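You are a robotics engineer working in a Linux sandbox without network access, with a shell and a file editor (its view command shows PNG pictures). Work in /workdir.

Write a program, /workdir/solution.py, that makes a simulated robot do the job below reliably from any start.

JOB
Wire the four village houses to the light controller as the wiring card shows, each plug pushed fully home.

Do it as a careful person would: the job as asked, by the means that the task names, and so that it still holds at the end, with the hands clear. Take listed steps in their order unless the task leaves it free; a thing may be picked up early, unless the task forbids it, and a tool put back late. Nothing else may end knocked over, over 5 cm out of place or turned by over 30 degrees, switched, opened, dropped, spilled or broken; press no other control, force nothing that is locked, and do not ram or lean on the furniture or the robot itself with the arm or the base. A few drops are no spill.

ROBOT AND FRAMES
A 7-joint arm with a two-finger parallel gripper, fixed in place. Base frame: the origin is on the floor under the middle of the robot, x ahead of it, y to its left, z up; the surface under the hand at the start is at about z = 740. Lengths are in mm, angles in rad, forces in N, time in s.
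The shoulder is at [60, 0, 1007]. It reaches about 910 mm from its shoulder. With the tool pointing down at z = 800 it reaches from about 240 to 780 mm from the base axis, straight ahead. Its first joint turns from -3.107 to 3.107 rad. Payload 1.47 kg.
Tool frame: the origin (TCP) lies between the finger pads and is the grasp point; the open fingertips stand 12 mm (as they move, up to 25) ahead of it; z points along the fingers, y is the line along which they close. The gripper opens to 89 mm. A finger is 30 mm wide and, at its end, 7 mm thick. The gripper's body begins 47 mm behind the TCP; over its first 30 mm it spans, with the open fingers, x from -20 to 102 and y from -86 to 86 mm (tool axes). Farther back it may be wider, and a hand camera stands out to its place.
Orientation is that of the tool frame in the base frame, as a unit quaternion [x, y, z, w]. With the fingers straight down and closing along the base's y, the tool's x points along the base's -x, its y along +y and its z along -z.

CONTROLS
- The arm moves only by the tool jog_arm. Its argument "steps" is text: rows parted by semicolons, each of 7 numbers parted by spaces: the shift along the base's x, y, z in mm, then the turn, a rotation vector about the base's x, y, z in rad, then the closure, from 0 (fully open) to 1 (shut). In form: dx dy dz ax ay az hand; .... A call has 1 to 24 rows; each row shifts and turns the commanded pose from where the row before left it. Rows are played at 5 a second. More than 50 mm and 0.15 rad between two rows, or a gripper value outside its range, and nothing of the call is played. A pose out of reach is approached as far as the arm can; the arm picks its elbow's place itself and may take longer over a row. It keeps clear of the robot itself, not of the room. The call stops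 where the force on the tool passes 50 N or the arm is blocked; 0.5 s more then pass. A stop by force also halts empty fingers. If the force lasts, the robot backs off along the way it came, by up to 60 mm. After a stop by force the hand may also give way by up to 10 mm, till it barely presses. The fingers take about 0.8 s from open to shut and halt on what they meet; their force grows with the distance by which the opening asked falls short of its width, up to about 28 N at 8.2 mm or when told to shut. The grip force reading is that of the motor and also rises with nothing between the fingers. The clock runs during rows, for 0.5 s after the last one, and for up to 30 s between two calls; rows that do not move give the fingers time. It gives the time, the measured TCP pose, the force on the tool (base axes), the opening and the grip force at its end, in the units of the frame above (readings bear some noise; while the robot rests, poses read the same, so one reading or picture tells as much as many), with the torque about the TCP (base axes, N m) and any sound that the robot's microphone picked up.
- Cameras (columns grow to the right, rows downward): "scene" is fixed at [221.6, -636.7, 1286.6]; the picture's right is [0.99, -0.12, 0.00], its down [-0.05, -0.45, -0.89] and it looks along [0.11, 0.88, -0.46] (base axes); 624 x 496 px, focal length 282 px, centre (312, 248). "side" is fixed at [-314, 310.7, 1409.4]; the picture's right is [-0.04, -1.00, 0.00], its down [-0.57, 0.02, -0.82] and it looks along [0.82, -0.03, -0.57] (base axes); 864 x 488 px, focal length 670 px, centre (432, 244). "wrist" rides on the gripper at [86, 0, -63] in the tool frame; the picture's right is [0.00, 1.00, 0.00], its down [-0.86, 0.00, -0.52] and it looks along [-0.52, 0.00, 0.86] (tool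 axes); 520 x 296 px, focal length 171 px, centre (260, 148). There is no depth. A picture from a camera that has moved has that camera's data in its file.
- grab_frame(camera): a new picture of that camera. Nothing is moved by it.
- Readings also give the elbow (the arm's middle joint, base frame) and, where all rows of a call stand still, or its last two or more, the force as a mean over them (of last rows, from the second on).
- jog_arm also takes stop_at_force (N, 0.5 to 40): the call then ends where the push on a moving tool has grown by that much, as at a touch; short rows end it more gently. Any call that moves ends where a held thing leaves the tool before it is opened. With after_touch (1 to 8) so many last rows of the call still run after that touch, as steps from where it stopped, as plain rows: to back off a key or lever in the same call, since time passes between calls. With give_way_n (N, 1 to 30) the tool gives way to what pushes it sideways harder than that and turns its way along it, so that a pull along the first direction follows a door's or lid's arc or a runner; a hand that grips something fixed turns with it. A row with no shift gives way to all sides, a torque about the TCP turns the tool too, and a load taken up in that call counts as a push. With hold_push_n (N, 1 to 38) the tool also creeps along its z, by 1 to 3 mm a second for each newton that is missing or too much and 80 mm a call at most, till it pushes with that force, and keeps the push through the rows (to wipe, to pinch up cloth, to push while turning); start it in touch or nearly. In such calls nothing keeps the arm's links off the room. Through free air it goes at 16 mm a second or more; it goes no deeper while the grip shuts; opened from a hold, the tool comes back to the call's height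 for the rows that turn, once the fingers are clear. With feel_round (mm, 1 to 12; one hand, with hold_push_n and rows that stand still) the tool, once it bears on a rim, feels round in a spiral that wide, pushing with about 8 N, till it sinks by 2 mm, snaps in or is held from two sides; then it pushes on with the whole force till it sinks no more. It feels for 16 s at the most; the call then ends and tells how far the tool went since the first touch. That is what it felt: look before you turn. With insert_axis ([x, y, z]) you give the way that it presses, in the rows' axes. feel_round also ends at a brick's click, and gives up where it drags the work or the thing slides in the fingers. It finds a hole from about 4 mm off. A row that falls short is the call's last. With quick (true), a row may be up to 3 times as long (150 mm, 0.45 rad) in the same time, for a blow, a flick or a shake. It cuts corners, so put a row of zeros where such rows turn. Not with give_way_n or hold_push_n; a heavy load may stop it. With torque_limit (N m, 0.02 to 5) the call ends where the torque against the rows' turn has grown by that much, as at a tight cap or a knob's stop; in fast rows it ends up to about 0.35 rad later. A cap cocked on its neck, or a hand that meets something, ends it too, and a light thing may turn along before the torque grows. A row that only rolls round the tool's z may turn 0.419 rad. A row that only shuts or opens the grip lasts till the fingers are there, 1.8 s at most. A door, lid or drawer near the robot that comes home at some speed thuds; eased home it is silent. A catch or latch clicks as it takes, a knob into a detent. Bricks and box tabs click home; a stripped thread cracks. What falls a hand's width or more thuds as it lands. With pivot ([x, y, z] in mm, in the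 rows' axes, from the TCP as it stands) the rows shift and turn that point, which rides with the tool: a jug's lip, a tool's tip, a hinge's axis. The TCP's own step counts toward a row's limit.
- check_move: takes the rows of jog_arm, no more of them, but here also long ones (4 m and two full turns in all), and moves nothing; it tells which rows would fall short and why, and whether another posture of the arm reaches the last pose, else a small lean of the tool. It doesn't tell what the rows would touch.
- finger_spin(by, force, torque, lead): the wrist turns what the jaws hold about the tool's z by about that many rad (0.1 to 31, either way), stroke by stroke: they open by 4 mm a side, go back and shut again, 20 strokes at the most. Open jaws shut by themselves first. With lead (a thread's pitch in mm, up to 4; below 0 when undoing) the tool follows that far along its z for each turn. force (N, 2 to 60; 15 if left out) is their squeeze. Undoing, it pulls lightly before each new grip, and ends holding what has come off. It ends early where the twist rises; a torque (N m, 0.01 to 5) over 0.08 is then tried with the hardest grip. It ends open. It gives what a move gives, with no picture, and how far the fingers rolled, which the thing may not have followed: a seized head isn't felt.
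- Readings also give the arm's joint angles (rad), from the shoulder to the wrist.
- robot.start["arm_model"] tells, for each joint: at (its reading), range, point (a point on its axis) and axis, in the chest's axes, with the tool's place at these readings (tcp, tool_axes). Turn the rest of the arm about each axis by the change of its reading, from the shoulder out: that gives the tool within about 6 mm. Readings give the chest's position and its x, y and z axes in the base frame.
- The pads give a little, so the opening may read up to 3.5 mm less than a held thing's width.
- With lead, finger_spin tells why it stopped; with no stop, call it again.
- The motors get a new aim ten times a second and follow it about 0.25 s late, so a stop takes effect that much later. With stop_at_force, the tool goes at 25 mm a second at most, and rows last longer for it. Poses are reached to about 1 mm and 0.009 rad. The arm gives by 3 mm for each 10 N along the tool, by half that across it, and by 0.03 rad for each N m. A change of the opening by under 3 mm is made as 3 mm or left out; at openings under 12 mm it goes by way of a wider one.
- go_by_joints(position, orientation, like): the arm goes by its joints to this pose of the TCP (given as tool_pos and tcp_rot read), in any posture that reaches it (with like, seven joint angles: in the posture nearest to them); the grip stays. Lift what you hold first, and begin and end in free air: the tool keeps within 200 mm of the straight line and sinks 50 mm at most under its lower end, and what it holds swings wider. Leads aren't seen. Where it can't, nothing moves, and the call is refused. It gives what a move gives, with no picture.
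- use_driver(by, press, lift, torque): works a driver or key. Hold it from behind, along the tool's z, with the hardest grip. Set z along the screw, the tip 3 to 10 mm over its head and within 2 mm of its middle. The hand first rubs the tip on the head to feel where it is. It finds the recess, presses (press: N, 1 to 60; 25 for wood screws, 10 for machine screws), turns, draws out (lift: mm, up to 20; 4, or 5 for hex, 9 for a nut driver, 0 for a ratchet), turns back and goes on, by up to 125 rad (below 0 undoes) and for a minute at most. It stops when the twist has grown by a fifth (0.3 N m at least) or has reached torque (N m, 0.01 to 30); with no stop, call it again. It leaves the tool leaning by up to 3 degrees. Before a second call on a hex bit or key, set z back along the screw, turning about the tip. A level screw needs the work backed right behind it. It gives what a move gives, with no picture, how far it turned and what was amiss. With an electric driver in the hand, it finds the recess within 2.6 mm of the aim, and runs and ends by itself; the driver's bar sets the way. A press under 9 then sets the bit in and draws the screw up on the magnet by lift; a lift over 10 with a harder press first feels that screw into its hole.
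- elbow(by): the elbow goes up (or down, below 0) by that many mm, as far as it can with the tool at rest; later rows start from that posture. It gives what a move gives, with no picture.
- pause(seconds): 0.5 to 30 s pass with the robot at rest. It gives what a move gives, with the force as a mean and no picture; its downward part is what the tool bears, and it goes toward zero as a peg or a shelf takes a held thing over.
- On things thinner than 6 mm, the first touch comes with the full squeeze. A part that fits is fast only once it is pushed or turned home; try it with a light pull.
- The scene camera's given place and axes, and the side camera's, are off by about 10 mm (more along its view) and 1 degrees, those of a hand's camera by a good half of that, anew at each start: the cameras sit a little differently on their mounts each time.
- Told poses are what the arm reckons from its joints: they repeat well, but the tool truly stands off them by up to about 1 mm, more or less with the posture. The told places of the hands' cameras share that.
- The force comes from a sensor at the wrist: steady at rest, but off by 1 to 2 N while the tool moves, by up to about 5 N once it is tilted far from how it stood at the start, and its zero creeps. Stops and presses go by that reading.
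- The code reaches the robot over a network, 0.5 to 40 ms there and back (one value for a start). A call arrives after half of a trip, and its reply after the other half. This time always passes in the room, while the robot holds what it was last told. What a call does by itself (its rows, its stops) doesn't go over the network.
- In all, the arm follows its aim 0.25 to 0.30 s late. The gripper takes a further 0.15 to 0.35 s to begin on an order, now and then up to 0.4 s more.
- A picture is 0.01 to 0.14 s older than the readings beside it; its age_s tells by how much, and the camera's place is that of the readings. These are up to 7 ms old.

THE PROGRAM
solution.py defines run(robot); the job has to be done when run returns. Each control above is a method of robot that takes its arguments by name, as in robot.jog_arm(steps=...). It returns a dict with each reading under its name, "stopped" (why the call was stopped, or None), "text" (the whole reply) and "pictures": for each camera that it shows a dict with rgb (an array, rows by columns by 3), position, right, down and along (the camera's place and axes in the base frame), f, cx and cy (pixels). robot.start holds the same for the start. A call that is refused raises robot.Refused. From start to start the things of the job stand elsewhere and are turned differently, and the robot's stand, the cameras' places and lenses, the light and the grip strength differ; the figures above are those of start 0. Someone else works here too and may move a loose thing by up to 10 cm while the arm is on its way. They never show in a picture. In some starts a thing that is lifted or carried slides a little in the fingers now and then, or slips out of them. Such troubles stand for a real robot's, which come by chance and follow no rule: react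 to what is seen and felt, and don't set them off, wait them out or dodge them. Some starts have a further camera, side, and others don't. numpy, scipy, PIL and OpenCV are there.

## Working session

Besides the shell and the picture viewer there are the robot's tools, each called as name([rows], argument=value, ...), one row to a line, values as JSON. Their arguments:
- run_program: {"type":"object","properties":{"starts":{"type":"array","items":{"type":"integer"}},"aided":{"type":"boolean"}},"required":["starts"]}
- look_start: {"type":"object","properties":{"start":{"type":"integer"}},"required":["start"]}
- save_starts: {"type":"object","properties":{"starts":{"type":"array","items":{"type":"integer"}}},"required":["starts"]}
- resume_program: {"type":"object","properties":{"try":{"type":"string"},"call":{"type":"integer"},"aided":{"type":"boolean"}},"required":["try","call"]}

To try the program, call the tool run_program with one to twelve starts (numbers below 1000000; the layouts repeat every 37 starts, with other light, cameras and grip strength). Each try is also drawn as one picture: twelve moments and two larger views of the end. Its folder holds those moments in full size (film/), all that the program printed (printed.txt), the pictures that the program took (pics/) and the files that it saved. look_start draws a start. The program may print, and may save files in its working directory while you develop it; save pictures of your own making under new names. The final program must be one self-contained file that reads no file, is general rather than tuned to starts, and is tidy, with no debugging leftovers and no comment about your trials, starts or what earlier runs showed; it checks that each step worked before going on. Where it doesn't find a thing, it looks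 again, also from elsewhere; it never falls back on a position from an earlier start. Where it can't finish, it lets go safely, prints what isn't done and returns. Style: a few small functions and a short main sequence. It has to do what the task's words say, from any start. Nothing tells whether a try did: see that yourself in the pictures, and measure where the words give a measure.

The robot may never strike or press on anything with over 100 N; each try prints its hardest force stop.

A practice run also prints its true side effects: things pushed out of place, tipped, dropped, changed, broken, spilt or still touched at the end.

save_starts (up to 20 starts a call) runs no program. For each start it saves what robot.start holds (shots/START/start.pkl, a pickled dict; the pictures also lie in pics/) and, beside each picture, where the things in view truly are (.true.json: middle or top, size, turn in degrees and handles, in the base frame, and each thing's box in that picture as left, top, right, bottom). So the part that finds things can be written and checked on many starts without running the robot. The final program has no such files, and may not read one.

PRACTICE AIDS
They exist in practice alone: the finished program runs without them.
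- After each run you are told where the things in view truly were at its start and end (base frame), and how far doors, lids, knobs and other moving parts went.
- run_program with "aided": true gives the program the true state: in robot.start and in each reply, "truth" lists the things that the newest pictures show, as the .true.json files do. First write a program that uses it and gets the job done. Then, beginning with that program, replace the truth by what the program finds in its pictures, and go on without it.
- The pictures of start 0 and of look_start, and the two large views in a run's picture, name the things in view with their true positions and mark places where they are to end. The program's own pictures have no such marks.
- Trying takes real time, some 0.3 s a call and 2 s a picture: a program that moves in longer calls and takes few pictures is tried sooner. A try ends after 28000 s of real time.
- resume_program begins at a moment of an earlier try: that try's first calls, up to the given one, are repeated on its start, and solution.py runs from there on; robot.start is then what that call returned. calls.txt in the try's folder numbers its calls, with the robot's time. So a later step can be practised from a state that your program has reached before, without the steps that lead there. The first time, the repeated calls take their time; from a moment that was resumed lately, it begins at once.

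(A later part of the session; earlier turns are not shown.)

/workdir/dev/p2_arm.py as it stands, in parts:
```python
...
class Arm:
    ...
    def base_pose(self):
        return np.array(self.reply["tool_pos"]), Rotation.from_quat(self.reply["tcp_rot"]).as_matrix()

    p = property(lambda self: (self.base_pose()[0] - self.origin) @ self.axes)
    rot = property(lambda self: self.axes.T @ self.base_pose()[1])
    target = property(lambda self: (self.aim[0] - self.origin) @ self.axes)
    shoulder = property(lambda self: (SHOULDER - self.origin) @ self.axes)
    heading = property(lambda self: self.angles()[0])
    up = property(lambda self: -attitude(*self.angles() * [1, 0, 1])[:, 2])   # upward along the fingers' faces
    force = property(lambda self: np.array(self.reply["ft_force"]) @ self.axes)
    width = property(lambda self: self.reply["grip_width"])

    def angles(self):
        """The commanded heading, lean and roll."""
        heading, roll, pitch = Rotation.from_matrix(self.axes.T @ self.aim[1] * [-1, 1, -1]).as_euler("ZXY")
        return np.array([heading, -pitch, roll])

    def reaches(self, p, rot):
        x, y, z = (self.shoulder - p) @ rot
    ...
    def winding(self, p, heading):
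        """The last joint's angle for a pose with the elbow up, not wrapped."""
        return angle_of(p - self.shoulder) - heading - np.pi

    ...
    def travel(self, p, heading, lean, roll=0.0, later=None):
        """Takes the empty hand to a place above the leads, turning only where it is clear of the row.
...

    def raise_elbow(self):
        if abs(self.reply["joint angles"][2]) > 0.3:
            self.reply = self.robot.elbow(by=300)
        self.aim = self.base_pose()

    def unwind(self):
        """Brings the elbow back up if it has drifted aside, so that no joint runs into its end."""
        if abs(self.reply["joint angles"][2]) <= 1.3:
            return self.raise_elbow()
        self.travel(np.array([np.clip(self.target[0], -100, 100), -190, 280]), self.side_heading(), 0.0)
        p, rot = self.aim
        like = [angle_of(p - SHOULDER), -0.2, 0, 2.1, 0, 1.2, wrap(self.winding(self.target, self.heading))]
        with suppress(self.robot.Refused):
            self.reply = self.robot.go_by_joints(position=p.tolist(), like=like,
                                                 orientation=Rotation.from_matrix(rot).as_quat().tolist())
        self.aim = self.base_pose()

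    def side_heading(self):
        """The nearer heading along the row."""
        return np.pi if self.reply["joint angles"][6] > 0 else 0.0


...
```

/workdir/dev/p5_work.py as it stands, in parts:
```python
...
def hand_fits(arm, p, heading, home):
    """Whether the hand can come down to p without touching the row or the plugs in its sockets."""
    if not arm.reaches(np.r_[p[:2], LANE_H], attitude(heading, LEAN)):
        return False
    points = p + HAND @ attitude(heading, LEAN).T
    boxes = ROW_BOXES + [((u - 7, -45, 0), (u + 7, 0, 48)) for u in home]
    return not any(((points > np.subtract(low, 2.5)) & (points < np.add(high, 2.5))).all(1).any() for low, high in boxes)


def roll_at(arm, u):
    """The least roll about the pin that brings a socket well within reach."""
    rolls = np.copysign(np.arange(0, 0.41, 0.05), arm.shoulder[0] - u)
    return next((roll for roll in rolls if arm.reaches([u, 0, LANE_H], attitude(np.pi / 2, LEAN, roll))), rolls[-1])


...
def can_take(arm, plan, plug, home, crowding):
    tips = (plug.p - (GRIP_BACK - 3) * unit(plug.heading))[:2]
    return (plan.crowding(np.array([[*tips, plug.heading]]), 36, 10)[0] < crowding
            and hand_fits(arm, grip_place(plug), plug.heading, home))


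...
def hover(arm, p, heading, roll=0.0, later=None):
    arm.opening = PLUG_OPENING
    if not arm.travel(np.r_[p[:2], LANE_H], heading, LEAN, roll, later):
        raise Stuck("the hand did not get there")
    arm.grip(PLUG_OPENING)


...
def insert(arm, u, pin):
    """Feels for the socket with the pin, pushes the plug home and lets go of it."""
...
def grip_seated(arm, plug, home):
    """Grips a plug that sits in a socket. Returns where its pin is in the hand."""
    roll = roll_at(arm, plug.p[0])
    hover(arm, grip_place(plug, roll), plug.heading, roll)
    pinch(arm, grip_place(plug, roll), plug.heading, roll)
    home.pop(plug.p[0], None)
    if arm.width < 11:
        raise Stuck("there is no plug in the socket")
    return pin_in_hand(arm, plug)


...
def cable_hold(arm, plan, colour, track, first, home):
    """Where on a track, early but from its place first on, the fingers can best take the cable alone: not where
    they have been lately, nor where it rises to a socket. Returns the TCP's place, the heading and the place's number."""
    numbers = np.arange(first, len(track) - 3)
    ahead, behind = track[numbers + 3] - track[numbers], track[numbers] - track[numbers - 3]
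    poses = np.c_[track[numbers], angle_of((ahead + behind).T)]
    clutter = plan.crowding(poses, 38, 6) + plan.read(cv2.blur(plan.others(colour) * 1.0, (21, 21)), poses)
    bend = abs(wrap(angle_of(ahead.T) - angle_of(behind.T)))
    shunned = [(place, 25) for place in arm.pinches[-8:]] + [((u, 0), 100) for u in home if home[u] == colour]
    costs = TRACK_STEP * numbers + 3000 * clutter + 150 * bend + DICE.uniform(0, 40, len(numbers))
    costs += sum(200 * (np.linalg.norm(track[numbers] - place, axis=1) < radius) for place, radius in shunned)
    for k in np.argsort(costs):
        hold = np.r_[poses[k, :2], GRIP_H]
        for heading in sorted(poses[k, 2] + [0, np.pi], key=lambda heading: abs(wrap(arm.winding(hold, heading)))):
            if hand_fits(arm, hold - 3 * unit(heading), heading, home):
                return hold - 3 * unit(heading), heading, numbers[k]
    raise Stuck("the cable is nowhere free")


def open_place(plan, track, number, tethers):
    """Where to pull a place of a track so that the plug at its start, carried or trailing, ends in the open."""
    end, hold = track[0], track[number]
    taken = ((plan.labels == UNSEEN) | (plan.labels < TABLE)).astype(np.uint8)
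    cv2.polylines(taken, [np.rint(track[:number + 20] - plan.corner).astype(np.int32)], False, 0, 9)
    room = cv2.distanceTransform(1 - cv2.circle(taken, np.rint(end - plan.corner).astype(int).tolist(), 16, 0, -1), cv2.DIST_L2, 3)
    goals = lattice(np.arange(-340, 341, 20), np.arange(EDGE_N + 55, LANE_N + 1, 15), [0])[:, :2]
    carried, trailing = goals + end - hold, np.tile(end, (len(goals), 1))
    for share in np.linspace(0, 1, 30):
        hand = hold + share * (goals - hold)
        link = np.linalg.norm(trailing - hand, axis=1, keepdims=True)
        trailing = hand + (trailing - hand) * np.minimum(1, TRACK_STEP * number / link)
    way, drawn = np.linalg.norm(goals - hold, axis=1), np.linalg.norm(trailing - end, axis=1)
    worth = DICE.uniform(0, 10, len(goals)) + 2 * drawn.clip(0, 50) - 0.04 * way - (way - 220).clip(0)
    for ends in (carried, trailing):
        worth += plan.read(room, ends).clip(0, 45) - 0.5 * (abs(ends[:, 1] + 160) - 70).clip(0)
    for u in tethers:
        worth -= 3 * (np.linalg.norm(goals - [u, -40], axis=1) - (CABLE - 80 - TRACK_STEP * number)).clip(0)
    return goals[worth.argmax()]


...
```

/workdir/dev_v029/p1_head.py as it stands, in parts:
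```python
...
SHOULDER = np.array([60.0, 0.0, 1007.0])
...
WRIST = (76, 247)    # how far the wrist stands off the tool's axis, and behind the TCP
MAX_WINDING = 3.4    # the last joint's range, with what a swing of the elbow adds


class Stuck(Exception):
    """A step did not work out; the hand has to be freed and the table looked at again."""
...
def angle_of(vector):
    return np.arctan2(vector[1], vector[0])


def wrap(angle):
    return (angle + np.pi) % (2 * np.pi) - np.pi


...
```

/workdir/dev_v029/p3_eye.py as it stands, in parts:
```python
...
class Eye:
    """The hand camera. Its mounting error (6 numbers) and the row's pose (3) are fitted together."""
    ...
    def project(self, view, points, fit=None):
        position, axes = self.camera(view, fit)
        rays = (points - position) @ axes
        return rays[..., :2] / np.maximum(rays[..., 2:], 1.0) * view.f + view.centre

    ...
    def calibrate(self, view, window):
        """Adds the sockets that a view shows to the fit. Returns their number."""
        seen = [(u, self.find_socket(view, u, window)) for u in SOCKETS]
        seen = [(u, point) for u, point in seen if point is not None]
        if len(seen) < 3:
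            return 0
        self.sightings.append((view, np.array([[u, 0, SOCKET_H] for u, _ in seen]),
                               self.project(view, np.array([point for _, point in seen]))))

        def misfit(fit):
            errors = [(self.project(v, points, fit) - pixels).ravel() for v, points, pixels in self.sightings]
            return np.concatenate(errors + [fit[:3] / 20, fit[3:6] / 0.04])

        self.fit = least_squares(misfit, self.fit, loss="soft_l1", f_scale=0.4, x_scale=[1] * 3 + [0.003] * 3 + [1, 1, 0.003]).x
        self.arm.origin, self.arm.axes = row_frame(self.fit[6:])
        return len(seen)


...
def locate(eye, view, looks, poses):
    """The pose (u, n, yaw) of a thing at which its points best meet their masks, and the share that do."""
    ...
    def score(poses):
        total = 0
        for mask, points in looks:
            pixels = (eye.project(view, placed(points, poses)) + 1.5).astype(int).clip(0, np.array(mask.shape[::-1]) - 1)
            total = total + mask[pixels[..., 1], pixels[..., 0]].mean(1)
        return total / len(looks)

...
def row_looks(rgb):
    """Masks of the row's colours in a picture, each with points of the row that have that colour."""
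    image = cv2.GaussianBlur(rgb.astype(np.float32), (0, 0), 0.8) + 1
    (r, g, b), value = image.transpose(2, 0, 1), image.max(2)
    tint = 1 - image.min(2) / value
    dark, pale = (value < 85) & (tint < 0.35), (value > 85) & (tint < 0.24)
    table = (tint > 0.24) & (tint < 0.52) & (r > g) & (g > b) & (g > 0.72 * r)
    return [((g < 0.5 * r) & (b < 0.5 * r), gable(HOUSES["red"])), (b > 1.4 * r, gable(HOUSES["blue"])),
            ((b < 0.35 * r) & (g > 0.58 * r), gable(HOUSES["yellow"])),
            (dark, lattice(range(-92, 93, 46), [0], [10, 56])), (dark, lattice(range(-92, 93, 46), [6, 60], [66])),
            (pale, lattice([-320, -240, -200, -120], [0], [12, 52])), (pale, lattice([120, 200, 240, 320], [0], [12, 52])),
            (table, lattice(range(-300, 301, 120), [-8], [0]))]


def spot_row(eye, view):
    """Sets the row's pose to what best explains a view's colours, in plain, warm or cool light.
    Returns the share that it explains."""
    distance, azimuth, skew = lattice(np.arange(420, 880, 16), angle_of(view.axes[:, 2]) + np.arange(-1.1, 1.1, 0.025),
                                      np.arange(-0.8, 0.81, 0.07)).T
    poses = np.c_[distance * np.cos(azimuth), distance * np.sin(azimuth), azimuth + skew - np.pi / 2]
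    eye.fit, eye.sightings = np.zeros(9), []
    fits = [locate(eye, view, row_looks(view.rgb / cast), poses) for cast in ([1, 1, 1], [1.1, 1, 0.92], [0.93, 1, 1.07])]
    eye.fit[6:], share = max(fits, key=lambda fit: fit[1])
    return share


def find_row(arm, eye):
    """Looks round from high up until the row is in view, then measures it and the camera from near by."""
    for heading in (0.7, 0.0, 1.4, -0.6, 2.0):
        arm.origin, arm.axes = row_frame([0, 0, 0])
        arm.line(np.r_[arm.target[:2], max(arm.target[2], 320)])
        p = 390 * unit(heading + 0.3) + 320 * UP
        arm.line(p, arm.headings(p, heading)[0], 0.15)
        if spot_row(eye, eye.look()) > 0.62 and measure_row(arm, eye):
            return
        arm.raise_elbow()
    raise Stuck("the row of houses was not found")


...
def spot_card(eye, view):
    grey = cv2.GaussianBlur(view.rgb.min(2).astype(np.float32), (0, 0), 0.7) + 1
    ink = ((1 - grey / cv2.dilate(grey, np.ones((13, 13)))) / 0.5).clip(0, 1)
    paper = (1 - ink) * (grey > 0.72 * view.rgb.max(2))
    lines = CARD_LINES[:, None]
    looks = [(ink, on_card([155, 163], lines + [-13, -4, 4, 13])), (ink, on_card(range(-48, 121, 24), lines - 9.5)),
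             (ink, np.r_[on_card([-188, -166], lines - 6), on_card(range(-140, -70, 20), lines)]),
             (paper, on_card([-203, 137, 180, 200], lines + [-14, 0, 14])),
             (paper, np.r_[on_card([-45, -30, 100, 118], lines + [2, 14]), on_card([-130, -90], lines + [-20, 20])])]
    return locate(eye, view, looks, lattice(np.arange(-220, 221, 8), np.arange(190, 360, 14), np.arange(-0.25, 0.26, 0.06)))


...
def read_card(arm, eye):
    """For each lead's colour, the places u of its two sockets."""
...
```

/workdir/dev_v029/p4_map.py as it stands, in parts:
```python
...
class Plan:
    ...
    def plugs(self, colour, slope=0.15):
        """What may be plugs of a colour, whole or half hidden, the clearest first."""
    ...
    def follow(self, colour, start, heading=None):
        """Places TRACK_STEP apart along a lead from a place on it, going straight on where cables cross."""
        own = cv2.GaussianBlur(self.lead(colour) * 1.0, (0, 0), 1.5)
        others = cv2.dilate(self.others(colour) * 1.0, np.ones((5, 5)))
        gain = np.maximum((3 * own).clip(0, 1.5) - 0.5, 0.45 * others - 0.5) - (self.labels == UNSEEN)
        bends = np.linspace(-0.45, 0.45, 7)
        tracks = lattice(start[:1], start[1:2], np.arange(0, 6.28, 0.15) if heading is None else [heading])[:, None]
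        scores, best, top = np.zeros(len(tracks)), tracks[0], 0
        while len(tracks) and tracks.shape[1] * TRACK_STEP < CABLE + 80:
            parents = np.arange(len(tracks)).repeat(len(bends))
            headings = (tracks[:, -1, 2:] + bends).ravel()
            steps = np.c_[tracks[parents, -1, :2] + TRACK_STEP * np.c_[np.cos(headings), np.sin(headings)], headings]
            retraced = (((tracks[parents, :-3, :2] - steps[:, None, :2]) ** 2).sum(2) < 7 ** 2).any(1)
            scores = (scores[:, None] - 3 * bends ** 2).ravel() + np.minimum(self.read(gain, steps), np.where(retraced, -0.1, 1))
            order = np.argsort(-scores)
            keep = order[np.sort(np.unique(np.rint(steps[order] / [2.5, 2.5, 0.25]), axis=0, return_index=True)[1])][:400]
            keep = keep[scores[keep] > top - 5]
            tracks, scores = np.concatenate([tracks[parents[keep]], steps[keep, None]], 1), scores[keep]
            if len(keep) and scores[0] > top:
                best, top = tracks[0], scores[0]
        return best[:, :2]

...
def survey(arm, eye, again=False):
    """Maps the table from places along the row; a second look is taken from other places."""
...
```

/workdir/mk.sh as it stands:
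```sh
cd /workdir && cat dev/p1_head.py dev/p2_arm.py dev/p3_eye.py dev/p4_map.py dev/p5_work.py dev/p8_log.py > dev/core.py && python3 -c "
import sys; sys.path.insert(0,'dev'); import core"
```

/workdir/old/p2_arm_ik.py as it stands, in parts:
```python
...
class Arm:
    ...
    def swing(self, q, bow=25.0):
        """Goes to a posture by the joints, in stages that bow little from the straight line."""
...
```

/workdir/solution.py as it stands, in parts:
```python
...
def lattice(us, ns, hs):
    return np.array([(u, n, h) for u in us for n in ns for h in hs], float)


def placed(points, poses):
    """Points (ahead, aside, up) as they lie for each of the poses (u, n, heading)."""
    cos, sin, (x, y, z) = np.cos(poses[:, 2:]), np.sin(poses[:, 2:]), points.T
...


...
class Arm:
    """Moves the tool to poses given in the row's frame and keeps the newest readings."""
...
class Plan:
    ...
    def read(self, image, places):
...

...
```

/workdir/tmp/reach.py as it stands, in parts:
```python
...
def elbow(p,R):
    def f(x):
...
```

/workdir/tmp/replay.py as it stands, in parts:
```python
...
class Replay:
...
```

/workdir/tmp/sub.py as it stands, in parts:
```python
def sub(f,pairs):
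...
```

```bash
cd /workdir; python3 - <<'E'
import sys; sys.path.insert(0,'tmp')
from sub import sub
sub('dev/p2_arm.py',[(('    def raise_elbow(self):','    def side_heading'),'''    def raise_elbow(self):
        """Brings the elbow back up if it has drifted aside, so that no joint runs into its end."""
        p, rot = self.aim
        if self.drift > MAX_DRIFT:
            like = [angle_of(p - SHOULDER), -0.2, 0, 2.1, 0, 1.2, wrap(self.winding(self.target, self.heading))]
            with suppress(self.robot.Refused):
                self.reply = self.robot.go_by_joints(position=p.tolist(), like=like,
                                                     orientation=Rotation.from_matrix(rot).as_quat().tolist())
        elif self.drift > 0.3:
            self.reply = self.robot.elbow(by=300)
        self.aim = self.base_pose()

    def unwind(self):
        """Raises the elbow while near the row; for a change of posture the hand first goes where it may swing."""
        room = np.array([np.clip(self.target[0], -100, 100), -190, 280])
        if self.drift <= MAX_DRIFT or self.travel(room, self.side_heading(), 0.0):
            self.raise_elbow()

'''),
('''    width = property(''','''    drift = property(lambda self: abs(self.reply["joint angles"][2]))   # how far the elbow has swung aside
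    width = property(''')])
sub('dev/p1_head.py',[('''with what a swing of the elbow adds
''','''with what a swing of the elbow adds
MAX_DRIFT = 1.3      # from a wider swing than this the elbow comes back only by a change of posture
''')])
sub('dev/p3_eye.py',[('''        arm.raise_elbow()
    raise Stuck("the row of houses''','''    raise Stuck("the row of houses'''),
('''max(arm.target[2], 320)])
''','''max(arm.target[2], 320)])
        arm.raise_elbow()
''')])
sub('dev/p5_work.py',[('''    roll = roll_at(arm, plug.p[0])
    hover(''','''    roll = roll_at(arm, plug.p[0])
    arm.unwind()
    hover(''')])
E
sh mk.sh; python3 tmp/assemble.py solution.py; awk 'length>120{print FILENAME":"FNR": "length}' solution.py; python3 - <<'E'
import ast,re
src=open('solution.py').read(); t=ast.parse(src)
names=[n.name for n in ast.walk(t) if isinstance(n,(ast.FunctionDef,ast.ClassDef))]+[x.id for n in t.body if isinstance(n,ast.Assign) for tt in n.targets for x in ast.walk(tt) if isinstance(x,ast.Name)]
print('unused',[n for n in names if len(re.findall(r'\b'+n+r'\b',src))<2])
import builtins
glob_=set(names)|{a.asname or a.name for n in t.body if isinstance(n,(ast.Import,ast.ImportFrom)) for a in n.names}|set(dir(builtins))
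for f in ast.walk(t):
    if isinstance(f,ast.FunctionDef):
        loads={x.id for x in ast.walk(f) if isinstance(x,ast.Name) and isinstance(x.ctx,ast.Load)}
        stores={x.id for x in ast.walk(f) if isinstance(x,ast.Name) and isinstance(x.ctx,ast.Store)}|{a.arg for x in ast.walk(f) if isinstance(x,ast.arguments) for a in x.args+[y for y in (x.vararg,x.kwarg) if y]}|{x.name for x in ast.walk(f) if isinstance(x,ast.ExceptHandler)}
        un=stores-loads-{'_',None}; und=loads-stores-glob_
        if un or und: print(f.name,'unused',un,'undefined',und)
E
grep -n "LOG\|start [0-9]\|trial" solution.py; sed -n '/checking the sockets/,$p' solution.py
```

```text
1035 lines; longest 131
solution.py:311: 128
solution.py:328: 121
solution.py:354: 123
solution.py:365: 122
solution.py:424: 124
solution.py:587: 129
solution.py:589: 122
solution.py:653: 121
solution.py:845: 122
solution.py:867: 131
unused ['run']
score unused set() undefined {'view', 'eye', 'looks'}
patch unused set() undefined {'pose', 'view', 'eye'}
misfit unused set() undefined {'self'}
# ---------------------------------------------------------------- checking the sockets

def view_sockets(arm, eye):
    """Maps what is at the height of the sockets, looking down on them."""
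    arm.opening, views = FULL_OPENING, []
    for u in sorted((-220, 0, 220), reverse=bool(arm.p[0] > 0)):
        arm.travel(np.array([u, -100, LANE_H + 15]), -np.pi / 2, -0.45)
        views.append(eye.look())
        arm.unwind()
    return Plan(eye, views, -330, 330, SOCKET_H)


def check_sockets(arm, eye, wiring, home, cleared):
    """Brings home up to date. A cable that a plug would pinch is drawn away (three tries a socket), and a plug
    that leaves a doubt is put in afresh, so that it is heard to snap. Once all are in, each is pressed again,
    since work on the other leads may have drawn it out a little."""
    plan, tried, known = view_sockets(arm, eye), len(cleared), len(home)
    seats = {(u, colour): plan.seat(colour, u) for colour, sockets in wiring.items() for u in sockets}
    usual = np.median([SEATED] + [n for n in seats.values() if n is not None])
    for (u, colour), n in sorted(seats.items(), reverse=bool(arm.p[0] > 0)):
        seen, all_in, cable = n is not None, len(home) == len(SOCKETS), plan.cable_across(u)
        short = np.clip(usual - n, 0, 8) if seen else 0
        plug = Plug(colour, np.array([u, SEATED - 1 - short, SOCKET_H]), np.pi / 2, 1)
        try:
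            if cable and (short > 1 or not seen) and cleared.count(u) < 3:
                cleared.append(u)
                if seen or u in home:
                    unplug(arm, plug, home)
                    lay_down(arm)
                draw_away(arm, survey(arm, eye), cable, u, home)
            elif seen != (u in home) or all_in and short > 2:
                insert(arm, u, unplug(arm, plug, home))
                home[u] = colour
            elif all_in:
                grip_seated(arm, plug, home)
                press_home(arm)
                home[u] = colour
        except Stuck as why:
            print(f"{colour} lead: {why}")
            lay_down(arm)
    if len(cleared) > tried or len(home) < known:
        check_sockets(arm, eye, wiring, home, cleared)


# ---------------------------------------------------------------- the job

def choose(plan, wiring, home, setbacks):
    """The lead to work on next and its loose plugs in plain view, in the order to take them. A begun lead comes
    first, then one that might slide off the table, then the one nearest to the row, before others cover it."""
    options = []
    for colour, sockets in wiring.items():
        loose = sum(u not in home for u in sockets)
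        if loose:
            plugs = [plug for plug in loose_plugs(plan, colour, home) if plug.score > PLUG_SCORE][:loose]
            ns = [plug.p[1] for plug in plugs] or [LANE_N]
            at_edge = min(ns) < EDGE_N + 50
            plugs.sort(key=lambda plug: plug.p[1], reverse=not at_edge)
            options.append(((-(setbacks[colour] // 5), loose == 1, at_edge, max(ns)), colour, plugs))
    return max(options, key=lambda option: option[0])[1:]


def socket_for(plug, plugs, sockets):
    """The free socket for a plug: the one on its side of the lead, so that the lead does not cross itself."""
    for other in plugs:
        if other is not plug and len(sockets) == 2:
            return sockets[int(np.cross(unit(plug.heading), other.p - plug.p)[2] > 0)]
    return min(sockets, key=lambda u: abs(u - plug.p[0]))


def wire(arm, eye, wiring, home):
    """Works on one plug at a time, with a fresh look before each, until all are seen to be home."""
    setbacks, cleared, failed, trouble = dict.fromkeys(COLOURS, 0), [], None, False
    while len(home) < len(SOCKETS) and sum(setbacks.values()) < 80:
        plan = survey(arm, eye, again=trouble)
        colour, plugs = choose(plan, wiring, home, setbacks)
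        ready = [plug for plug in plugs if can_take(arm, plan, plug, home, 0.02 + 0.01 * setbacks[colour])
                 and (failed is None or np.linalg.norm(plug.p - failed.p) > 12)]
        failed, trouble = None, False
        try:
            if ready:
                u = socket_for(ready[0], plugs, [u for u in wiring[colour] if u not in home])
                pin = take(arm, eye, ready[0], u, home)
                carry(arm, u, setbacks[colour])
                insert(arm, u, pin)
                home[u] = colour
            else:
                pull_free(arm, plan, colour, plugs[-1 - setbacks[colour] % len(plugs)] if plugs else None, home)
        except Stuck as why:
            print(f"{colour} lead: {why}")
            failed, trouble = ready[0] if ready else None, True
            lay_down(arm)
        before = len(home)
        if trouble:
            check_sockets(arm, eye, wiring, home, cleared)
        if len(home) == len(SOCKETS):
            check_sockets(arm, eye, wiring, home, cleared)
        setbacks[colour] += trouble or not ready or len(home) < before


def run(robot):
    arm = Arm(robot)
    eye, home = Eye(arm), {}
    try:
        find_row(arm, eye)
        wire(arm, eye, read_card(arm, eye), home)
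    except (Stuck, robot.Refused) as why:
        print(f"Giving up: {why}")
        lay_down(arm)
    arm.feel(np.r_[lane(arm.target)[:2], 250])
    missing = [name for name, u in SOCKET_NAMES.items() if u not in home]
    print("Not done: no plug is home in " + ", ".join(missing) if missing else "All eight plugs are home.")
```

```bash
cd /workdir; python3 - <<'E'
import sys; sys.path.insert(0,'tmp')
from sub import sub
sub('dev/p3_eye.py',[
('''        self.fit = least_squares(misfit, self.fit, loss="soft_l1", f_scale=0.4, x_scale=[1] * 3 + [0.003] * 3 + [1, 1, 0.003]).x
''','''        scale = [1, 1, 1, 0.003, 0.003, 0.003, 1, 1, 0.003]
        self.fit = least_squares(misfit, self.fit, loss="soft_l1", f_scale=0.4, x_scale=scale).x
'''),
('''            pixels = (eye.project(view, placed(points, poses)) + 1.5).astype(int).clip(0, np.array(mask.shape[::-1]) - 1)
''','''            pixels = (eye.project(view, placed(points, poses)) + 1.5).astype(int)
            pixels = pixels.clip(0, np.array(mask.shape[::-1]) - 1)
'''),
('''[0], [12, 52])), (pale, lattice([120''','''[0], [12, 52])),
            (pale, lattice([120'''),
('''    fits = [locate(eye, view, row_looks(view.rgb / cast), poses) for cast in ([1, 1, 1], [1.1, 1, 0.92], [0.93, 1, 1.07])]
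''','''    casts = [1, 1, 1], [1.1, 1, 0.92], [0.93, 1, 1.07]
    fits = [locate(eye, view, row_looks(view.rgb / cast), poses) for cast in casts]
'''),
('''    return locate(eye, view, looks, lattice(np.arange(-220, 221, 8), np.arange(190, 360, 14), np.arange(-0.25, 0.26, 0.06)))
''','''    poses = lattice(np.arange(-220, 221, 8), np.arange(190, 360, 14), np.arange(-0.25, 0.26, 0.06))
    return locate(eye, view, looks, poses)
''')])
sub('dev/p4_map.py',[
('''            scores = (scores[:, None] - 3 * bends ** 2).ravel() + np.minimum(self.read(gain, steps), np.where(retraced, -0.1, 1))
''','''            gains = np.minimum(self.read(gain, steps), np.where(retraced, -0.1, 1))
            scores = (scores[:, None] - 3 * bends ** 2).ravel() + gains
'''),
('''            keep = order[np.sort(np.unique(np.rint(steps[order] / [2.5, 2.5, 0.25]), axis=0, return_index=True)[1])][:400]
''','''            _, distinct = np.unique(np.rint(steps[order] / [2.5, 2.5, 0.25]), axis=0, return_index=True)
            keep = order[np.sort(distinct)][:400]
''')])
sub('dev/p5_work.py',[
('''    return not any(((points > np.subtract(low, 2.5)) & (points < np.add(high, 2.5))).all(1).any() for low, high in boxes)
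''','''    return not any(((points + 2.5 > low) & (points - 2.5 < high)).all(1).any() for low, high in boxes)
'''),
('''they have been lately, nor where it rises to a socket. Returns the TCP's place, the heading and the place's number."""''','''they have been lately, nor where it rises to a socket. Returns the TCP's place, heading and the place's number."""'''),
('''    room = cv2.distanceTransform(1 - cv2.circle(taken, np.rint(end - plan.corner).astype(int).tolist(), 16, 0, -1), cv2.DIST_L2, 3)
''','''    cv2.circle(taken, np.rint(end - plan.corner).astype(int).tolist(), 16, 0, -1)
    room = cv2.distanceTransform(1 - taken, cv2.DIST_L2, 3)
''')])
E
sh mk.sh; python3 tmp/assemble.py solution.py; python3 tmp/pull2.py; cd tmp; python3 - <<'E'
import sys; sys.path.insert(0,'..')
from replay import Replay
import solution as S
r=Replay('../runs/029_start200'); arm=S.Arm(r); eye=S.Eye(arm); S.find_row(arm,eye); print(eye.fit.round(2), S.read_card(arm,eye))
plan=S.survey(arm,eye); print([(p.colour,p.p.round(),round(p.score,2),S.can_take(arm,plan,p,{},0.02)) for p in plan.plugs('red')[:2]])
E
cd ..; rm -rf __pycache__; cp solution.py tmp/solution_v030.py
```

```text
1043 lines; longest 120
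[ 1.4000e-01  9.9000e-01 -9.1000e-01 -0.0000e+00 -0.0000e+00  0.0000e+00
  5.7864e+02  3.2603e+02 -7.9000e-01] {'white': [-278.0, -23.0], 'green': [-163.0, 69.0], 'red': [-69.0, 163.0], 'blue': [23.0, 278.0]}
[('red', array([ -8., -30.,   6.]), np.float64(0.88), False), ('red', array([ -5., -74.,   6.]), np.float64(0.88), True)]
```

run_program(starts=[206,208,209,210,211,212,213,215,214,198,242,226])

```text
start 206: the program ran to its end; ended at 827 s after 514 calls; force stops 0; side effects: none; picture: runs/030_start206/film.png
truly, at the start (base frame, mm): white lead middle [302.0, 444.0, 742.0]; white plug middle [306.0, 292.0, 746.0], turned 10.0 degrees; white plug middle [350.0, 299.0, 746.0], turned 10.0 degrees; green lead middle [578.0, -9.0, 741.0]; green plug middle [502.0, 124.0, 746.0], turned 21.0 degrees; green plug middle [543.0, 140.0, 746.0], turned 21.0 degrees; red lead middle [345.0, 538.0, 743.0]; red plug middle [372.0, 393.0, 746.0], turned 11.0 degrees; red plug middle [415.0, 402.0, 746.0], turned 11.0 degrees; blue lead middle [629.0, 229.0, 742.0]; blue plug middle [500.0, 294.0, 746.0], turned 70.0 degrees; blue plug middle [515.0, 335.0, 746.0], turned 70.0 degrees
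truly, at the end (base frame, mm): white lead middle [419.0, 479.0, 754.0]; white plug middle [554.0, 403.0, 780.0], turned 135.0 degrees; white plug middle [374.0, 583.0, 780.0], turned 135.0 degrees; green lead middle [445.0, 315.0, 760.0]; green plug middle [455.0, 502.0, 780.0], turned -45.0 degrees; green plug middle [619.0, 338.0, 780.0], turned -45.0 degrees; red lead middle [533.0, 316.0, 778.0]; red plug middle [686.0, 271.0, 780.0], turned 135.0 degrees; red plug middle [522.0, 435.0, 780.0], turned 135.0 degrees; blue lead middle [612.0, 223.0, 779.0]; blue plug middle [586.0, 370.0, 780.0], turned 134.0 degrees; blue plug middle [767.0, 190.0, 780.0], turned -45.0 degrees
red lead: a move was stopped
All eight plugs are home.

start 208: the program ran to its end; ended at 1247 s after 663 calls; force stops 0; side effects: none; picture: runs/030_start208/film.png
truly, at the start (base frame, mm): white lead middle [296.0, 332.0, 742.0]; white plug middle [366.0, 196.0, 746.0], turned 35.0 degrees; white plug middle [402.0, 221.0, 746.0], turned 35.0 degrees; green lead middle [511.0, -14.0, 744.0]; green plug middle [378.0, 56.0, 746.0], turned 49.0 degrees; green plug middle [404.0, 99.0, 746.0], turned 48.0 degrees; red lead middle [371.0, 406.0, 742.0]; red plug middle [458.0, 301.0, 746.0], turned 20.0 degrees; red plug middle [500.0, 316.0, 746.0], turned 21.0 degrees; blue lead middle [536.0, 24.0, 744.0]; blue plug middle [464.0, 159.0, 746.0], turned 23.0 degrees; blue plug middle [502.0, 171.0, 746.0], turned 18.0 degrees
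truly, at the end (base frame, mm): white lead middle [355.0, 426.0, 764.0]; white plug middle [483.0, 332.0, 780.0], turned 135.0 degrees; white plug middle [303.0, 512.0, 780.0], turned -47.0 degrees; green lead middle [407.0, 275.0, 763.0]; green plug middle [384.0, 431.0, 780.0], turned -45.0 degrees; green plug middle [548.0, 267.0, 780.0], turned -45.0 degrees; red lead middle [468.0, 217.0, 768.0]; red plug middle [615.0, 201.0, 780.0], turned 132.0 degrees; red plug middle [451.0, 365.0, 779.0], turned 136.0 degrees; blue lead middle [511.0, 113.0, 755.0]; blue plug middle [516.0, 300.0, 780.0], turned -45.0 degrees; blue plug middle [696.0, 119.0, 780.0], turned -45.0 degrees
red lead: a move was stopped
All eight plugs are home.

start 209: the program ran to its end; ended at 996 s after 580 calls; force stops 0; side effects: none; picture: runs/030_start209/film.png
truly, at the start (base frame, mm): white lead middle [372.0, 285.0, 742.0]; white plug middle [422.0, 141.0, 746.0], turned 27.0 degrees; white plug middle [461.0, 161.0, 746.0], turned 27.0 degrees; green lead middle [640.0, 90.0, 743.0]; green plug middle [540.0, 203.0, 746.0], turned 34.0 degrees; green plug middle [577.0, 227.0, 746.0], turned 34.0 degrees; red lead middle [339.0, 513.0, 742.0]; red plug middle [429.0, 389.0, 746.0], turned 44.0 degrees; red plug middle [460.0, 420.0, 746.0], turned 44.0 degrees; blue lead middle [680.0, -38.0, 742.0]; blue plug middle [616.0, 101.0, 746.0], turned 16.0 degrees; blue plug middle [659.0, 114.0, 746.0], turned 16.0 degrees; wiring card middle [741.0, 522.0, 917.0], turned -37.0 degrees
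truly, at the end (base frame, mm): white lead middle [422.0, 324.0, 761.0]; white plug middle [589.0, 297.0, 780.0], turned 135.0 degrees; white plug middle [409.0, 477.0, 780.0], turned 135.0 degrees; green lead middle [461.0, 233.0, 754.0]; green plug middle [490.0, 396.0, 780.0], turned -45.0 degrees; green plug middle [654.0, 232.0, 780.0], turned -46.0 degrees; red lead middle [589.0, 187.0, 754.0]; red plug middle [721.0, 165.0, 780.0], turned 134.0 degrees; red plug middle [557.0, 329.0, 780.0], turned 135.0 degrees; blue lead middle [617.0, 81.0, 755.0]; blue plug middle [622.0, 264.0, 780.0], turned -45.0 degrees; blue plug middle [802.0, 84.0, 780.0], turned -46.0 degrees
All eight plugs are home.

start 210: the program ran to its end; ended at 1089 s after 616 calls; force stops 0; side effects: none; picture: runs/030_start210/film.png
truly, at the start (base frame, mm): white lead middle [107.0, 298.0, 732.0]; white plug middle [214.0, 212.0, 746.0], turned 73.0 degrees; white plug middle [266.0, 254.0, 750.0], turned 71.0 degrees; green lead middle [499.0, -55.0, 742.0]; green plug middle [411.0, 70.0, 746.0], turned 27.0 degrees; green plug middle [451.0, 90.0, 746.0], turned 27.0 degrees; red lead middle [204.0, 280.0, 743.0]; red plug middle [348.0, 229.0, 746.0], turned 76.0 degrees; red plug middle [357.0, 271.0, 746.0], turned 79.0 degrees; blue lead middle [700.0, 41.0, 742.0]; blue plug middle [603.0, 158.0, 746.0], turned 31.0 degrees; blue plug middle [640.0, 181.0, 746.0], turned 32.0 degrees
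truly, at the end (base frame, mm): white lead middle [388.0, 322.0, 770.0]; white plug middle [483.0, 332.0, 780.0], turned 137.0 degrees; white plug middle [303.0, 512.0, 780.0], turned 136.0 degrees; green lead middle [410.0, 293.0, 761.0]; green plug middle [384.0, 431.0, 780.0], turned -45.0 degrees; green plug middle [548.0, 267.0, 780.0], turned -45.0 degrees; red lead middle [468.0, 246.0, 765.0]; red plug middle [451.0, 365.0, 780.0], turned 135.0 degrees; red plug middle [615.0, 201.0, 780.0], turned 135.0 degrees; blue lead middle [511.0, 114.0, 753.0]; blue plug middle [516.0, 300.0, 780.0], turned -46.0 degrees; blue plug middle [696.0, 119.0, 780.0], turned -45.0 degrees
All eight plugs are home.

start 211: the program ran to its end; ended at 6670 s after 2299 calls; force stops 0; side effects: vl green lead a on the floor; vl green lead b on the floor; picture: runs/030_start211/film.png
truly, at the start (base frame, mm): white lead middle [341.0, 352.0, 743.0]; white plug middle [425.0, 223.0, 746.0], turned 43.0 degrees; white plug middle [457.0, 254.0, 746.0], turned 44.0 degrees; green lead middle [702.0, 63.0, 744.0]; green plug middle [547.0, 77.0, 747.0], turned 83.0 degrees; green plug middle [562.0, 120.0, 747.0], turned 77.0 degrees; red lead middle [369.0, 423.0, 743.0]; red plug middle [504.0, 355.0, 746.0], turned 60.0 degrees; red plug middle [517.0, 386.0, 746.0], turned 73.0 degrees; blue lead middle [608.0, 115.0, 742.0]; blue plug middle [532.0, 247.0, 746.0], turned 22.0 degrees; blue plug middle [573.0, 264.0, 746.0], turned 22.0 degrees
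truly, at the end (base frame, mm): white lead middle [412.0, 482.0, 757.0]; white plug middle [554.0, 403.0, 780.0], turned 135.0 degrees; white plug middle [374.0, 583.0, 780.0], turned 135.0 degrees; green lead middle [358.0, -183.0, 4.0]; green plug middle [492.0, -111.0, 6.0], turned 124.0 degrees; green plug middle [460.0, -66.0, 6.0], turned 133.0 degrees; red lead middle [541.0, 243.0, 758.0]; red plug middle [686.0, 271.0, 780.0], turned 136.0 degrees; red plug middle [522.0, 435.0, 780.0], turned 136.0 degrees; blue lead middle [590.0, 220.0, 761.0]; blue plug middle [587.0, 370.0, 781.0], turned 131.0 degrees; blue plug middle [767.0, 190.0, 780.0], turned -46.0 degrees
green lead: the fingers missed the cable
green lead: it is not in view
green lead: it is not in view
green lead: it is not in view
green lead: it is not in view
green lead: it is not in view
green lead: it is not in view
green lead: it is not in view
green lead: it is not in view
green lead: it is not in view
green lead: it is not in view
green lead: it is not in view
green lead: it is not in view
green lead: it is not in view
green lead: it is not in view
green lead: it is not in view
green lead: it is not in view
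green lead: it is not in view
green lead: it is not in view
green lead: it is not in view
green lead: it is not in view
green lead: it is not in view
green lead: it is not in view
green lead: it is not in view
green lead: it is not in view
green lead: it is not in view
green lead: it is not in view
green lead: it is not in view
green lead: it is not in view
green lead: it is not in view
green lead: it is not in view
green lead: it is not in view
green lead: it is not in view
green lead: it is not in view
green lead: it is not in view
green lead: it is not in view
green lead: it is not in view
green lead: it is not in view
green lead: it is not in view
green lead: it is not in view
green lead: it is not in view
green lead: it is not in view
green lead: it is not in view
green lead: it is not in view
green lead: it is not in view
green lead: it is not in view
green lead: it is not in view
green lead: it is not in view
green lead: it is not in view
green lead: it is not in view
green lead: it is not in view
green lead: it is not in view
green lead: it is not in view
green lead: it is not in view
green lead: it is not in view
green lead: it is not in view
green lead: it is not in view
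green lead: it is not in view
green lead: it is not in view
green lead: it is not in view
green lead: it is not in view
green lead: it is not in view
green lead: it is not in view
green lead: it is not in view
green lead: it is not in view
green lead: it is not in view
green lead: it is not in view
green lead: it is not in view
green lead: it is not in view
green lead: it is not in view
green lead: it is not in view
green lead: it is not in view
green lead: it is not in view
green lead: it is not in view
green lead: it is not in view
Not done: no plug is home in church, outlet 4

start 212: the program ran to its end; ended at 1480 s after 773 calls; force stops 0; side effects: none; picture: runs/030_start212/film.png
truly, at the start (base frame, mm): white lead middle [395.0, 86.0, 742.0]; white plug middle [311.0, -42.0, 746.0], turned -25.0 degrees; white plug middle [352.0, -60.0, 746.0], turned -25.0 degrees; green lead middle [359.0, -426.0, 742.0]; green plug middle [325.0, -277.0, 746.0], turned 5.0 degrees; green plug middle [369.0, -274.0, 746.0], turned 5.0 degrees; red lead middle [499.0, 236.0, 743.0]; red plug middle [418.0, 108.0, 747.0], turned -25.0 degrees; red plug middle [458.0, 87.0, 746.0], turned -23.0 degrees; blue lead middle [400.0, -317.0, 742.0]; blue plug middle [374.0, -164.0, 746.0], turned -25.0 degrees; blue plug middle [414.0, -183.0, 746.0], turned -25.0 degrees; wiring card middle [796.0, -81.0, 917.0], turned -93.0 degrees
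truly, at the end (base frame, mm): white lead middle [426.0, 91.0, 770.0]; white plug middle [527.0, -57.0, 780.0], turned -89.0 degrees; white plug middle [527.0, 198.0, 780.0], turned 90.0 degrees; green lead middle [436.0, -71.0, 765.0]; green plug middle [527.0, 83.0, 780.0], turned -90.0 degrees; green plug middle [527.0, -149.0, 780.0], turned 90.0 degrees; red lead middle [425.0, -131.0, 756.0]; red plug middle [527.0, -243.0, 780.0], turned 90.0 degrees; red plug middle [527.0, -11.0, 780.0], turned 91.0 degrees; blue lead middle [439.0, -170.0, 765.0]; blue plug middle [526.0, -103.0, 780.0], turned -90.0 degrees; blue plug middle [527.0, -358.0, 780.0], turned -90.0 degrees
green lead: a move was stopped
All eight plugs are home.

start 213: the program ran to its end; ended at 874 s after 582 calls; force stops 0; side effects: none; picture: runs/030_start213/film.png
truly, at the start (base frame, mm): white lead middle [412.0, -28.0, 742.0]; white plug middle [341.0, -164.0, 746.0], turned -19.0 degrees; white plug middle [383.0, -178.0, 746.0], turned -19.0 degrees; green lead middle [309.0, -483.0, 742.0]; green plug middle [288.0, -329.0, 746.0], turned 2.0 degrees; green plug middle [331.0, -336.0, 746.0], turned -12.0 degrees; red lead middle [495.0, 101.0, 743.0]; red plug middle [489.0, -39.0, 746.0], turned -16.0 degrees; red plug middle [530.0, -51.0, 746.0], turned -15.0 degrees; blue lead middle [400.0, -462.0, 743.0]; blue plug middle [443.0, -315.0, 746.0], turned -26.0 degrees; blue plug middle [482.0, -334.0, 746.0], turned -26.0 degrees
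truly, at the end (base frame, mm): white lead middle [467.0, -38.0, 755.0]; white plug middle [526.0, -157.0, 780.0], turned 91.0 degrees; white plug middle [527.0, 98.0, 780.0], turned 88.0 degrees; green lead middle [390.0, -150.0, 755.0]; green plug middle [527.0, -17.0, 780.0], turned -90.0 degrees; green plug middle [527.0, -249.0, 780.0], turned -90.0 degrees; red lead middle [427.0, -245.0, 763.0]; red plug middle [527.0, -343.0, 780.0], turned 90.0 degrees; red plug middle [527.0, -111.0, 780.0], turned 90.0 degrees; blue lead middle [391.0, -329.0, 756.0]; blue plug middle [527.0, -203.0, 780.0], turned -90.0 degrees; blue plug middle [526.0, -458.0, 780.0], turned -90.0 degrees
red lead: the hand did not get there
white lead: it is not in view
All eight plugs are home.

start 215: the program ran to its end; ended at 1681 s after 836 calls; force stops 0; side effects: none; picture: runs/030_start215/film.png
truly, at the start (base frame, mm): white lead middle [100.0, 407.0, 742.0]; white plug middle [174.0, 273.0, 746.0], turned 38.0 degrees; white plug middle [208.0, 300.0, 746.0], turned 40.0 degrees; green lead middle [495.0, 179.0, 742.0]; green plug middle [370.0, 240.0, 746.0], turned 79.0 degrees; green plug middle [379.0, 283.0, 746.0], turned 79.0 degrees; red lead middle [169.0, 422.0, 744.0]; red plug middle [322.0, 363.0, 746.0], turned 76.0 degrees; red plug middle [308.0, 411.0, 746.0], turned 65.0 degrees; blue lead middle [616.0, 147.0, 742.0]; blue plug middle [503.0, 250.0, 746.0], turned 39.0 degrees; blue plug middle [537.0, 277.0, 746.0], turned 39.0 degrees
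truly, at the end (base frame, mm): white lead middle [309.0, 341.0, 757.0]; white plug middle [448.0, 367.0, 780.0], turned 136.0 degrees; white plug middle [268.0, 548.0, 780.0], turned 136.0 degrees; green lead middle [343.0, 323.0, 755.0]; green plug middle [513.0, 303.0, 780.0], turned -45.0 degrees; green plug middle [349.0, 467.0, 780.0], turned 135.0 degrees; red lead middle [380.0, 266.0, 756.0]; red plug middle [580.0, 236.0, 780.0], turned 135.0 degrees; red plug middle [415.0, 400.0, 780.0], turned 135.0 degrees; blue lead middle [483.0, 145.0, 753.0]; blue plug middle [481.0, 335.0, 780.0], turned -45.0 degrees; blue plug middle [661.0, 155.0, 780.0], turned -45.0 degrees
red lead: a move was stopped
All eight plugs are home.

start 214: the program ran to its end; ended at 1804 s after 866 calls; force stops 0; side effects: none; picture: runs/030_start214/film.png
truly, at the start (base frame, mm): white lead middle [-47.0, 302.0, 742.0]; white plug middle [100.0, 260.0, 746.0], turned 82.0 degrees; white plug middle [106.0, 303.0, 746.0], turned 82.0 degrees; green lead middle [552.0, 297.0, 742.0]; green plug middle [399.0, 294.0, 746.0], turned 83.0 degrees; green plug middle [404.0, 338.0, 746.0], turned 83.0 degrees; red lead middle [97.0, 449.0, 742.0]; red plug middle [222.0, 377.0, 746.0], turned 53.0 degrees; red plug middle [249.0, 412.0, 746.0], turned 52.0 degrees; blue lead middle [447.0, 461.0, 742.0]; blue plug middle [296.0, 480.0, 746.0], turned 75.0 degrees; blue plug middle [308.0, 523.0, 746.0], turned 75.0 degrees
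truly, at the end (base frame, mm): white lead middle [98.0, 478.0, 788.0]; white plug middle [207.0, 526.0, 781.0], turned 178.0 degrees; white plug middle [-48.0, 527.0, 780.0], turned 0.0 degrees; green lead middle [190.0, 458.0, 766.0]; green plug middle [67.0, 527.0, 780.0], turned -1.0 degrees; green plug middle [299.0, 527.0, 780.0], turned 0.0 degrees; red lead middle [274.0, 406.0, 767.0]; red plug middle [393.0, 527.0, 780.0], turned 180.0 degrees; red plug middle [161.0, 527.0, 780.0], turned 180.0 degrees; blue lead middle [387.0, 392.0, 752.0]; blue plug middle [253.0, 527.0, 780.0], turned -1.0 degrees; blue plug middle [508.0, 527.0, 780.0], turned 0.0 degrees
green lead: a place is out of reach
red lead: a move was stopped
red lead: a move was stopped
red lead: something lies under the fingers
red lead: something lies under the fingers
red lead: something lies under the fingers
green lead: the hand did not get there
white lead: the hand did not get there
All eight plugs are home.

start 198: the program ran to its end; ended at 1086 s after 614 calls; force stops 0; side effects: none; picture: runs/030_start198/film.png
truly, at the start (base frame, mm): white lead middle [290.0, 484.0, 742.0]; white plug middle [331.0, 337.0, 746.0], turned 24.0 degrees; white plug middle [371.0, 355.0, 746.0], turned 24.0 degrees; green lead middle [574.0, 190.0, 742.0]; green plug middle [420.0, 197.0, 746.0], turned 73.0 degrees; green plug middle [431.0, 240.0, 746.0], turned 76.0 degrees; red lead middle [414.0, 490.0, 742.0]; red plug middle [455.0, 353.0, 746.0], turned 9.0 degrees; red plug middle [499.0, 360.0, 746.0], turned 9.0 degrees; blue lead middle [590.0, 87.0, 743.0]; blue plug middle [504.0, 210.0, 750.0], turned 22.0 degrees; blue plug middle [541.0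, 235.0, 747.0], turned 28.0 degrees
truly, at the end (base frame, mm): white lead middle [402.0, 363.0, 755.0]; white plug middle [589.0, 368.0, 780.0], turned 135.0 degrees; white plug middle [409.0, 548.0, 780.0], turned 135.0 degrees; green lead middle [474.0, 288.0, 756.0]; green plug middle [490.0, 467.0, 780.0], turned -45.0 degrees; green plug middle [655.0, 303.0, 780.0], turned -45.0 degrees; red lead middle [598.0, 279.0, 756.0]; red plug middle [721.0, 236.0, 780.0], turned 134.0 degrees; red plug middle [557.0, 400.0, 780.0], turned 138.0 degrees; blue lead middle [722.0, 169.0, 757.0]; blue plug middle [622.0, 335.0, 780.0], turned -45.0 degrees; blue plug middle [802.0, 155.0, 780.0], turned 133.0 degrees
blue lead: a move was stopped
All eight plugs are home.

start 242: the program ran to its end; ended at 1014 s after 575 calls; force stops 0; side effects: none; picture: runs/030_start242/film.png
truly, at the start (base frame, mm): white lead middle [103.0, 449.0, 742.0]; white plug middle [181.0, 318.0, 746.0], turned 39.0 degrees; white plug middle [216.0, 346.0, 746.0], turned 39.0 degrees; green lead middle [422.0, 119.0, 742.0]; green plug middle [283.0, 181.0, 746.0], turned 58.0 degrees; green plug middle [306.0, 219.0, 746.0], turned 58.0 degrees; red lead middle [188.0, 430.0, 742.0]; red plug middle [288.0, 310.0, 746.0], turned 67.0 degrees; red plug middle [305.0, 351.0, 746.0], turned 67.0 degrees; blue lead middle [542.0, 168.0, 742.0]; blue plug middle [406.0, 235.0, 746.0], turned 55.0 degrees; blue plug middle [431.0, 272.0, 746.0], turned 55.0 degrees
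truly, at the end (base frame, mm): white lead middle [261.0, 362.0, 756.0]; white plug middle [448.0, 368.0, 780.0], turned 135.0 degrees; white plug middle [268.0, 548.0, 780.0], turned 135.0 degrees; green lead middle [402.0, 293.0, 765.0]; green plug middle [349.0, 466.0, 780.0], turned -45.0 degrees; green plug middle [513.0, 303.0, 780.0], turned -45.0 degrees; red lead middle [406.0, 244.0, 760.0]; red plug middle [580.0, 236.0, 780.0], turned 135.0 degrees; red plug middle [415.0, 400.0, 780.0], turned 135.0 degrees; blue lead middle [475.0, 152.0, 760.0]; blue plug middle [661.0, 155.0, 779.0], turned 134.0 degrees; blue plug middle [480.0, 335.0, 780.0], turned 135.0 degrees; wiring card middle [555.0, 622.0, 917.0], turned -42.0 degrees
blue lead: the plug could not be carried to its socket
All eight plugs are home.

start 226: the program ran to its end; ended at 1021 s after 580 calls; force stops 0; side effects: none; picture: runs/030_start226/film.png
truly, at the start (base frame, mm): white lead middle [206.0, 374.0, 742.0]; white plug middle [302.0, 255.0, 746.0], turned 47.0 degrees; white plug middle [332.0, 287.0, 746.0], turned 47.0 degrees; green lead middle [478.0, 96.0, 742.0]; green plug middle [340.0, 162.0, 746.0], turned 56.0 degrees; green plug middle [364.0, 199.0, 746.0], turned 56.0 degrees; red lead middle [203.0, 526.0, 742.0]; red plug middle [278.0, 403.0, 746.0], turned 24.0 degrees; red plug middle [319.0, 421.0, 746.0], turned 24.0 degrees; blue lead middle [579.0, 170.0, 742.0]; blue plug middle [456.0, 245.0, 746.0], turned 67.0 degrees; blue plug middle [473.0, 285.0, 746.0], turned 67.0 degrees
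truly, at the end (base frame, mm): white lead middle [299.0, 476.0, 764.0]; white plug middle [413.0, 403.0, 780.0], turned 135.0 degrees; white plug middle [232.0, 583.0, 780.0], turned 131.0 degrees; green lead middle [323.0, 348.0, 755.0]; green plug middle [313.0, 502.0, 779.0], turned -46.0 degrees; green plug middle [478.0, 338.0, 780.0], turned -45.0 degrees; red lead middle [393.0, 296.0, 757.0]; red plug middle [544.0, 271.0, 780.0], turned -46.0 degrees; red plug middle [380.0, 435.0, 780.0], turned 136.0 degrees; blue lead middle [435.0, 191.0, 753.0]; blue plug middle [445.0, 370.0, 780.0], turned -45.0 degrees; blue plug middle [626.0, 190.0, 780.0], turned -45.0 degrees
green lead: something lies under the fingers
All eight plugs are home.
```

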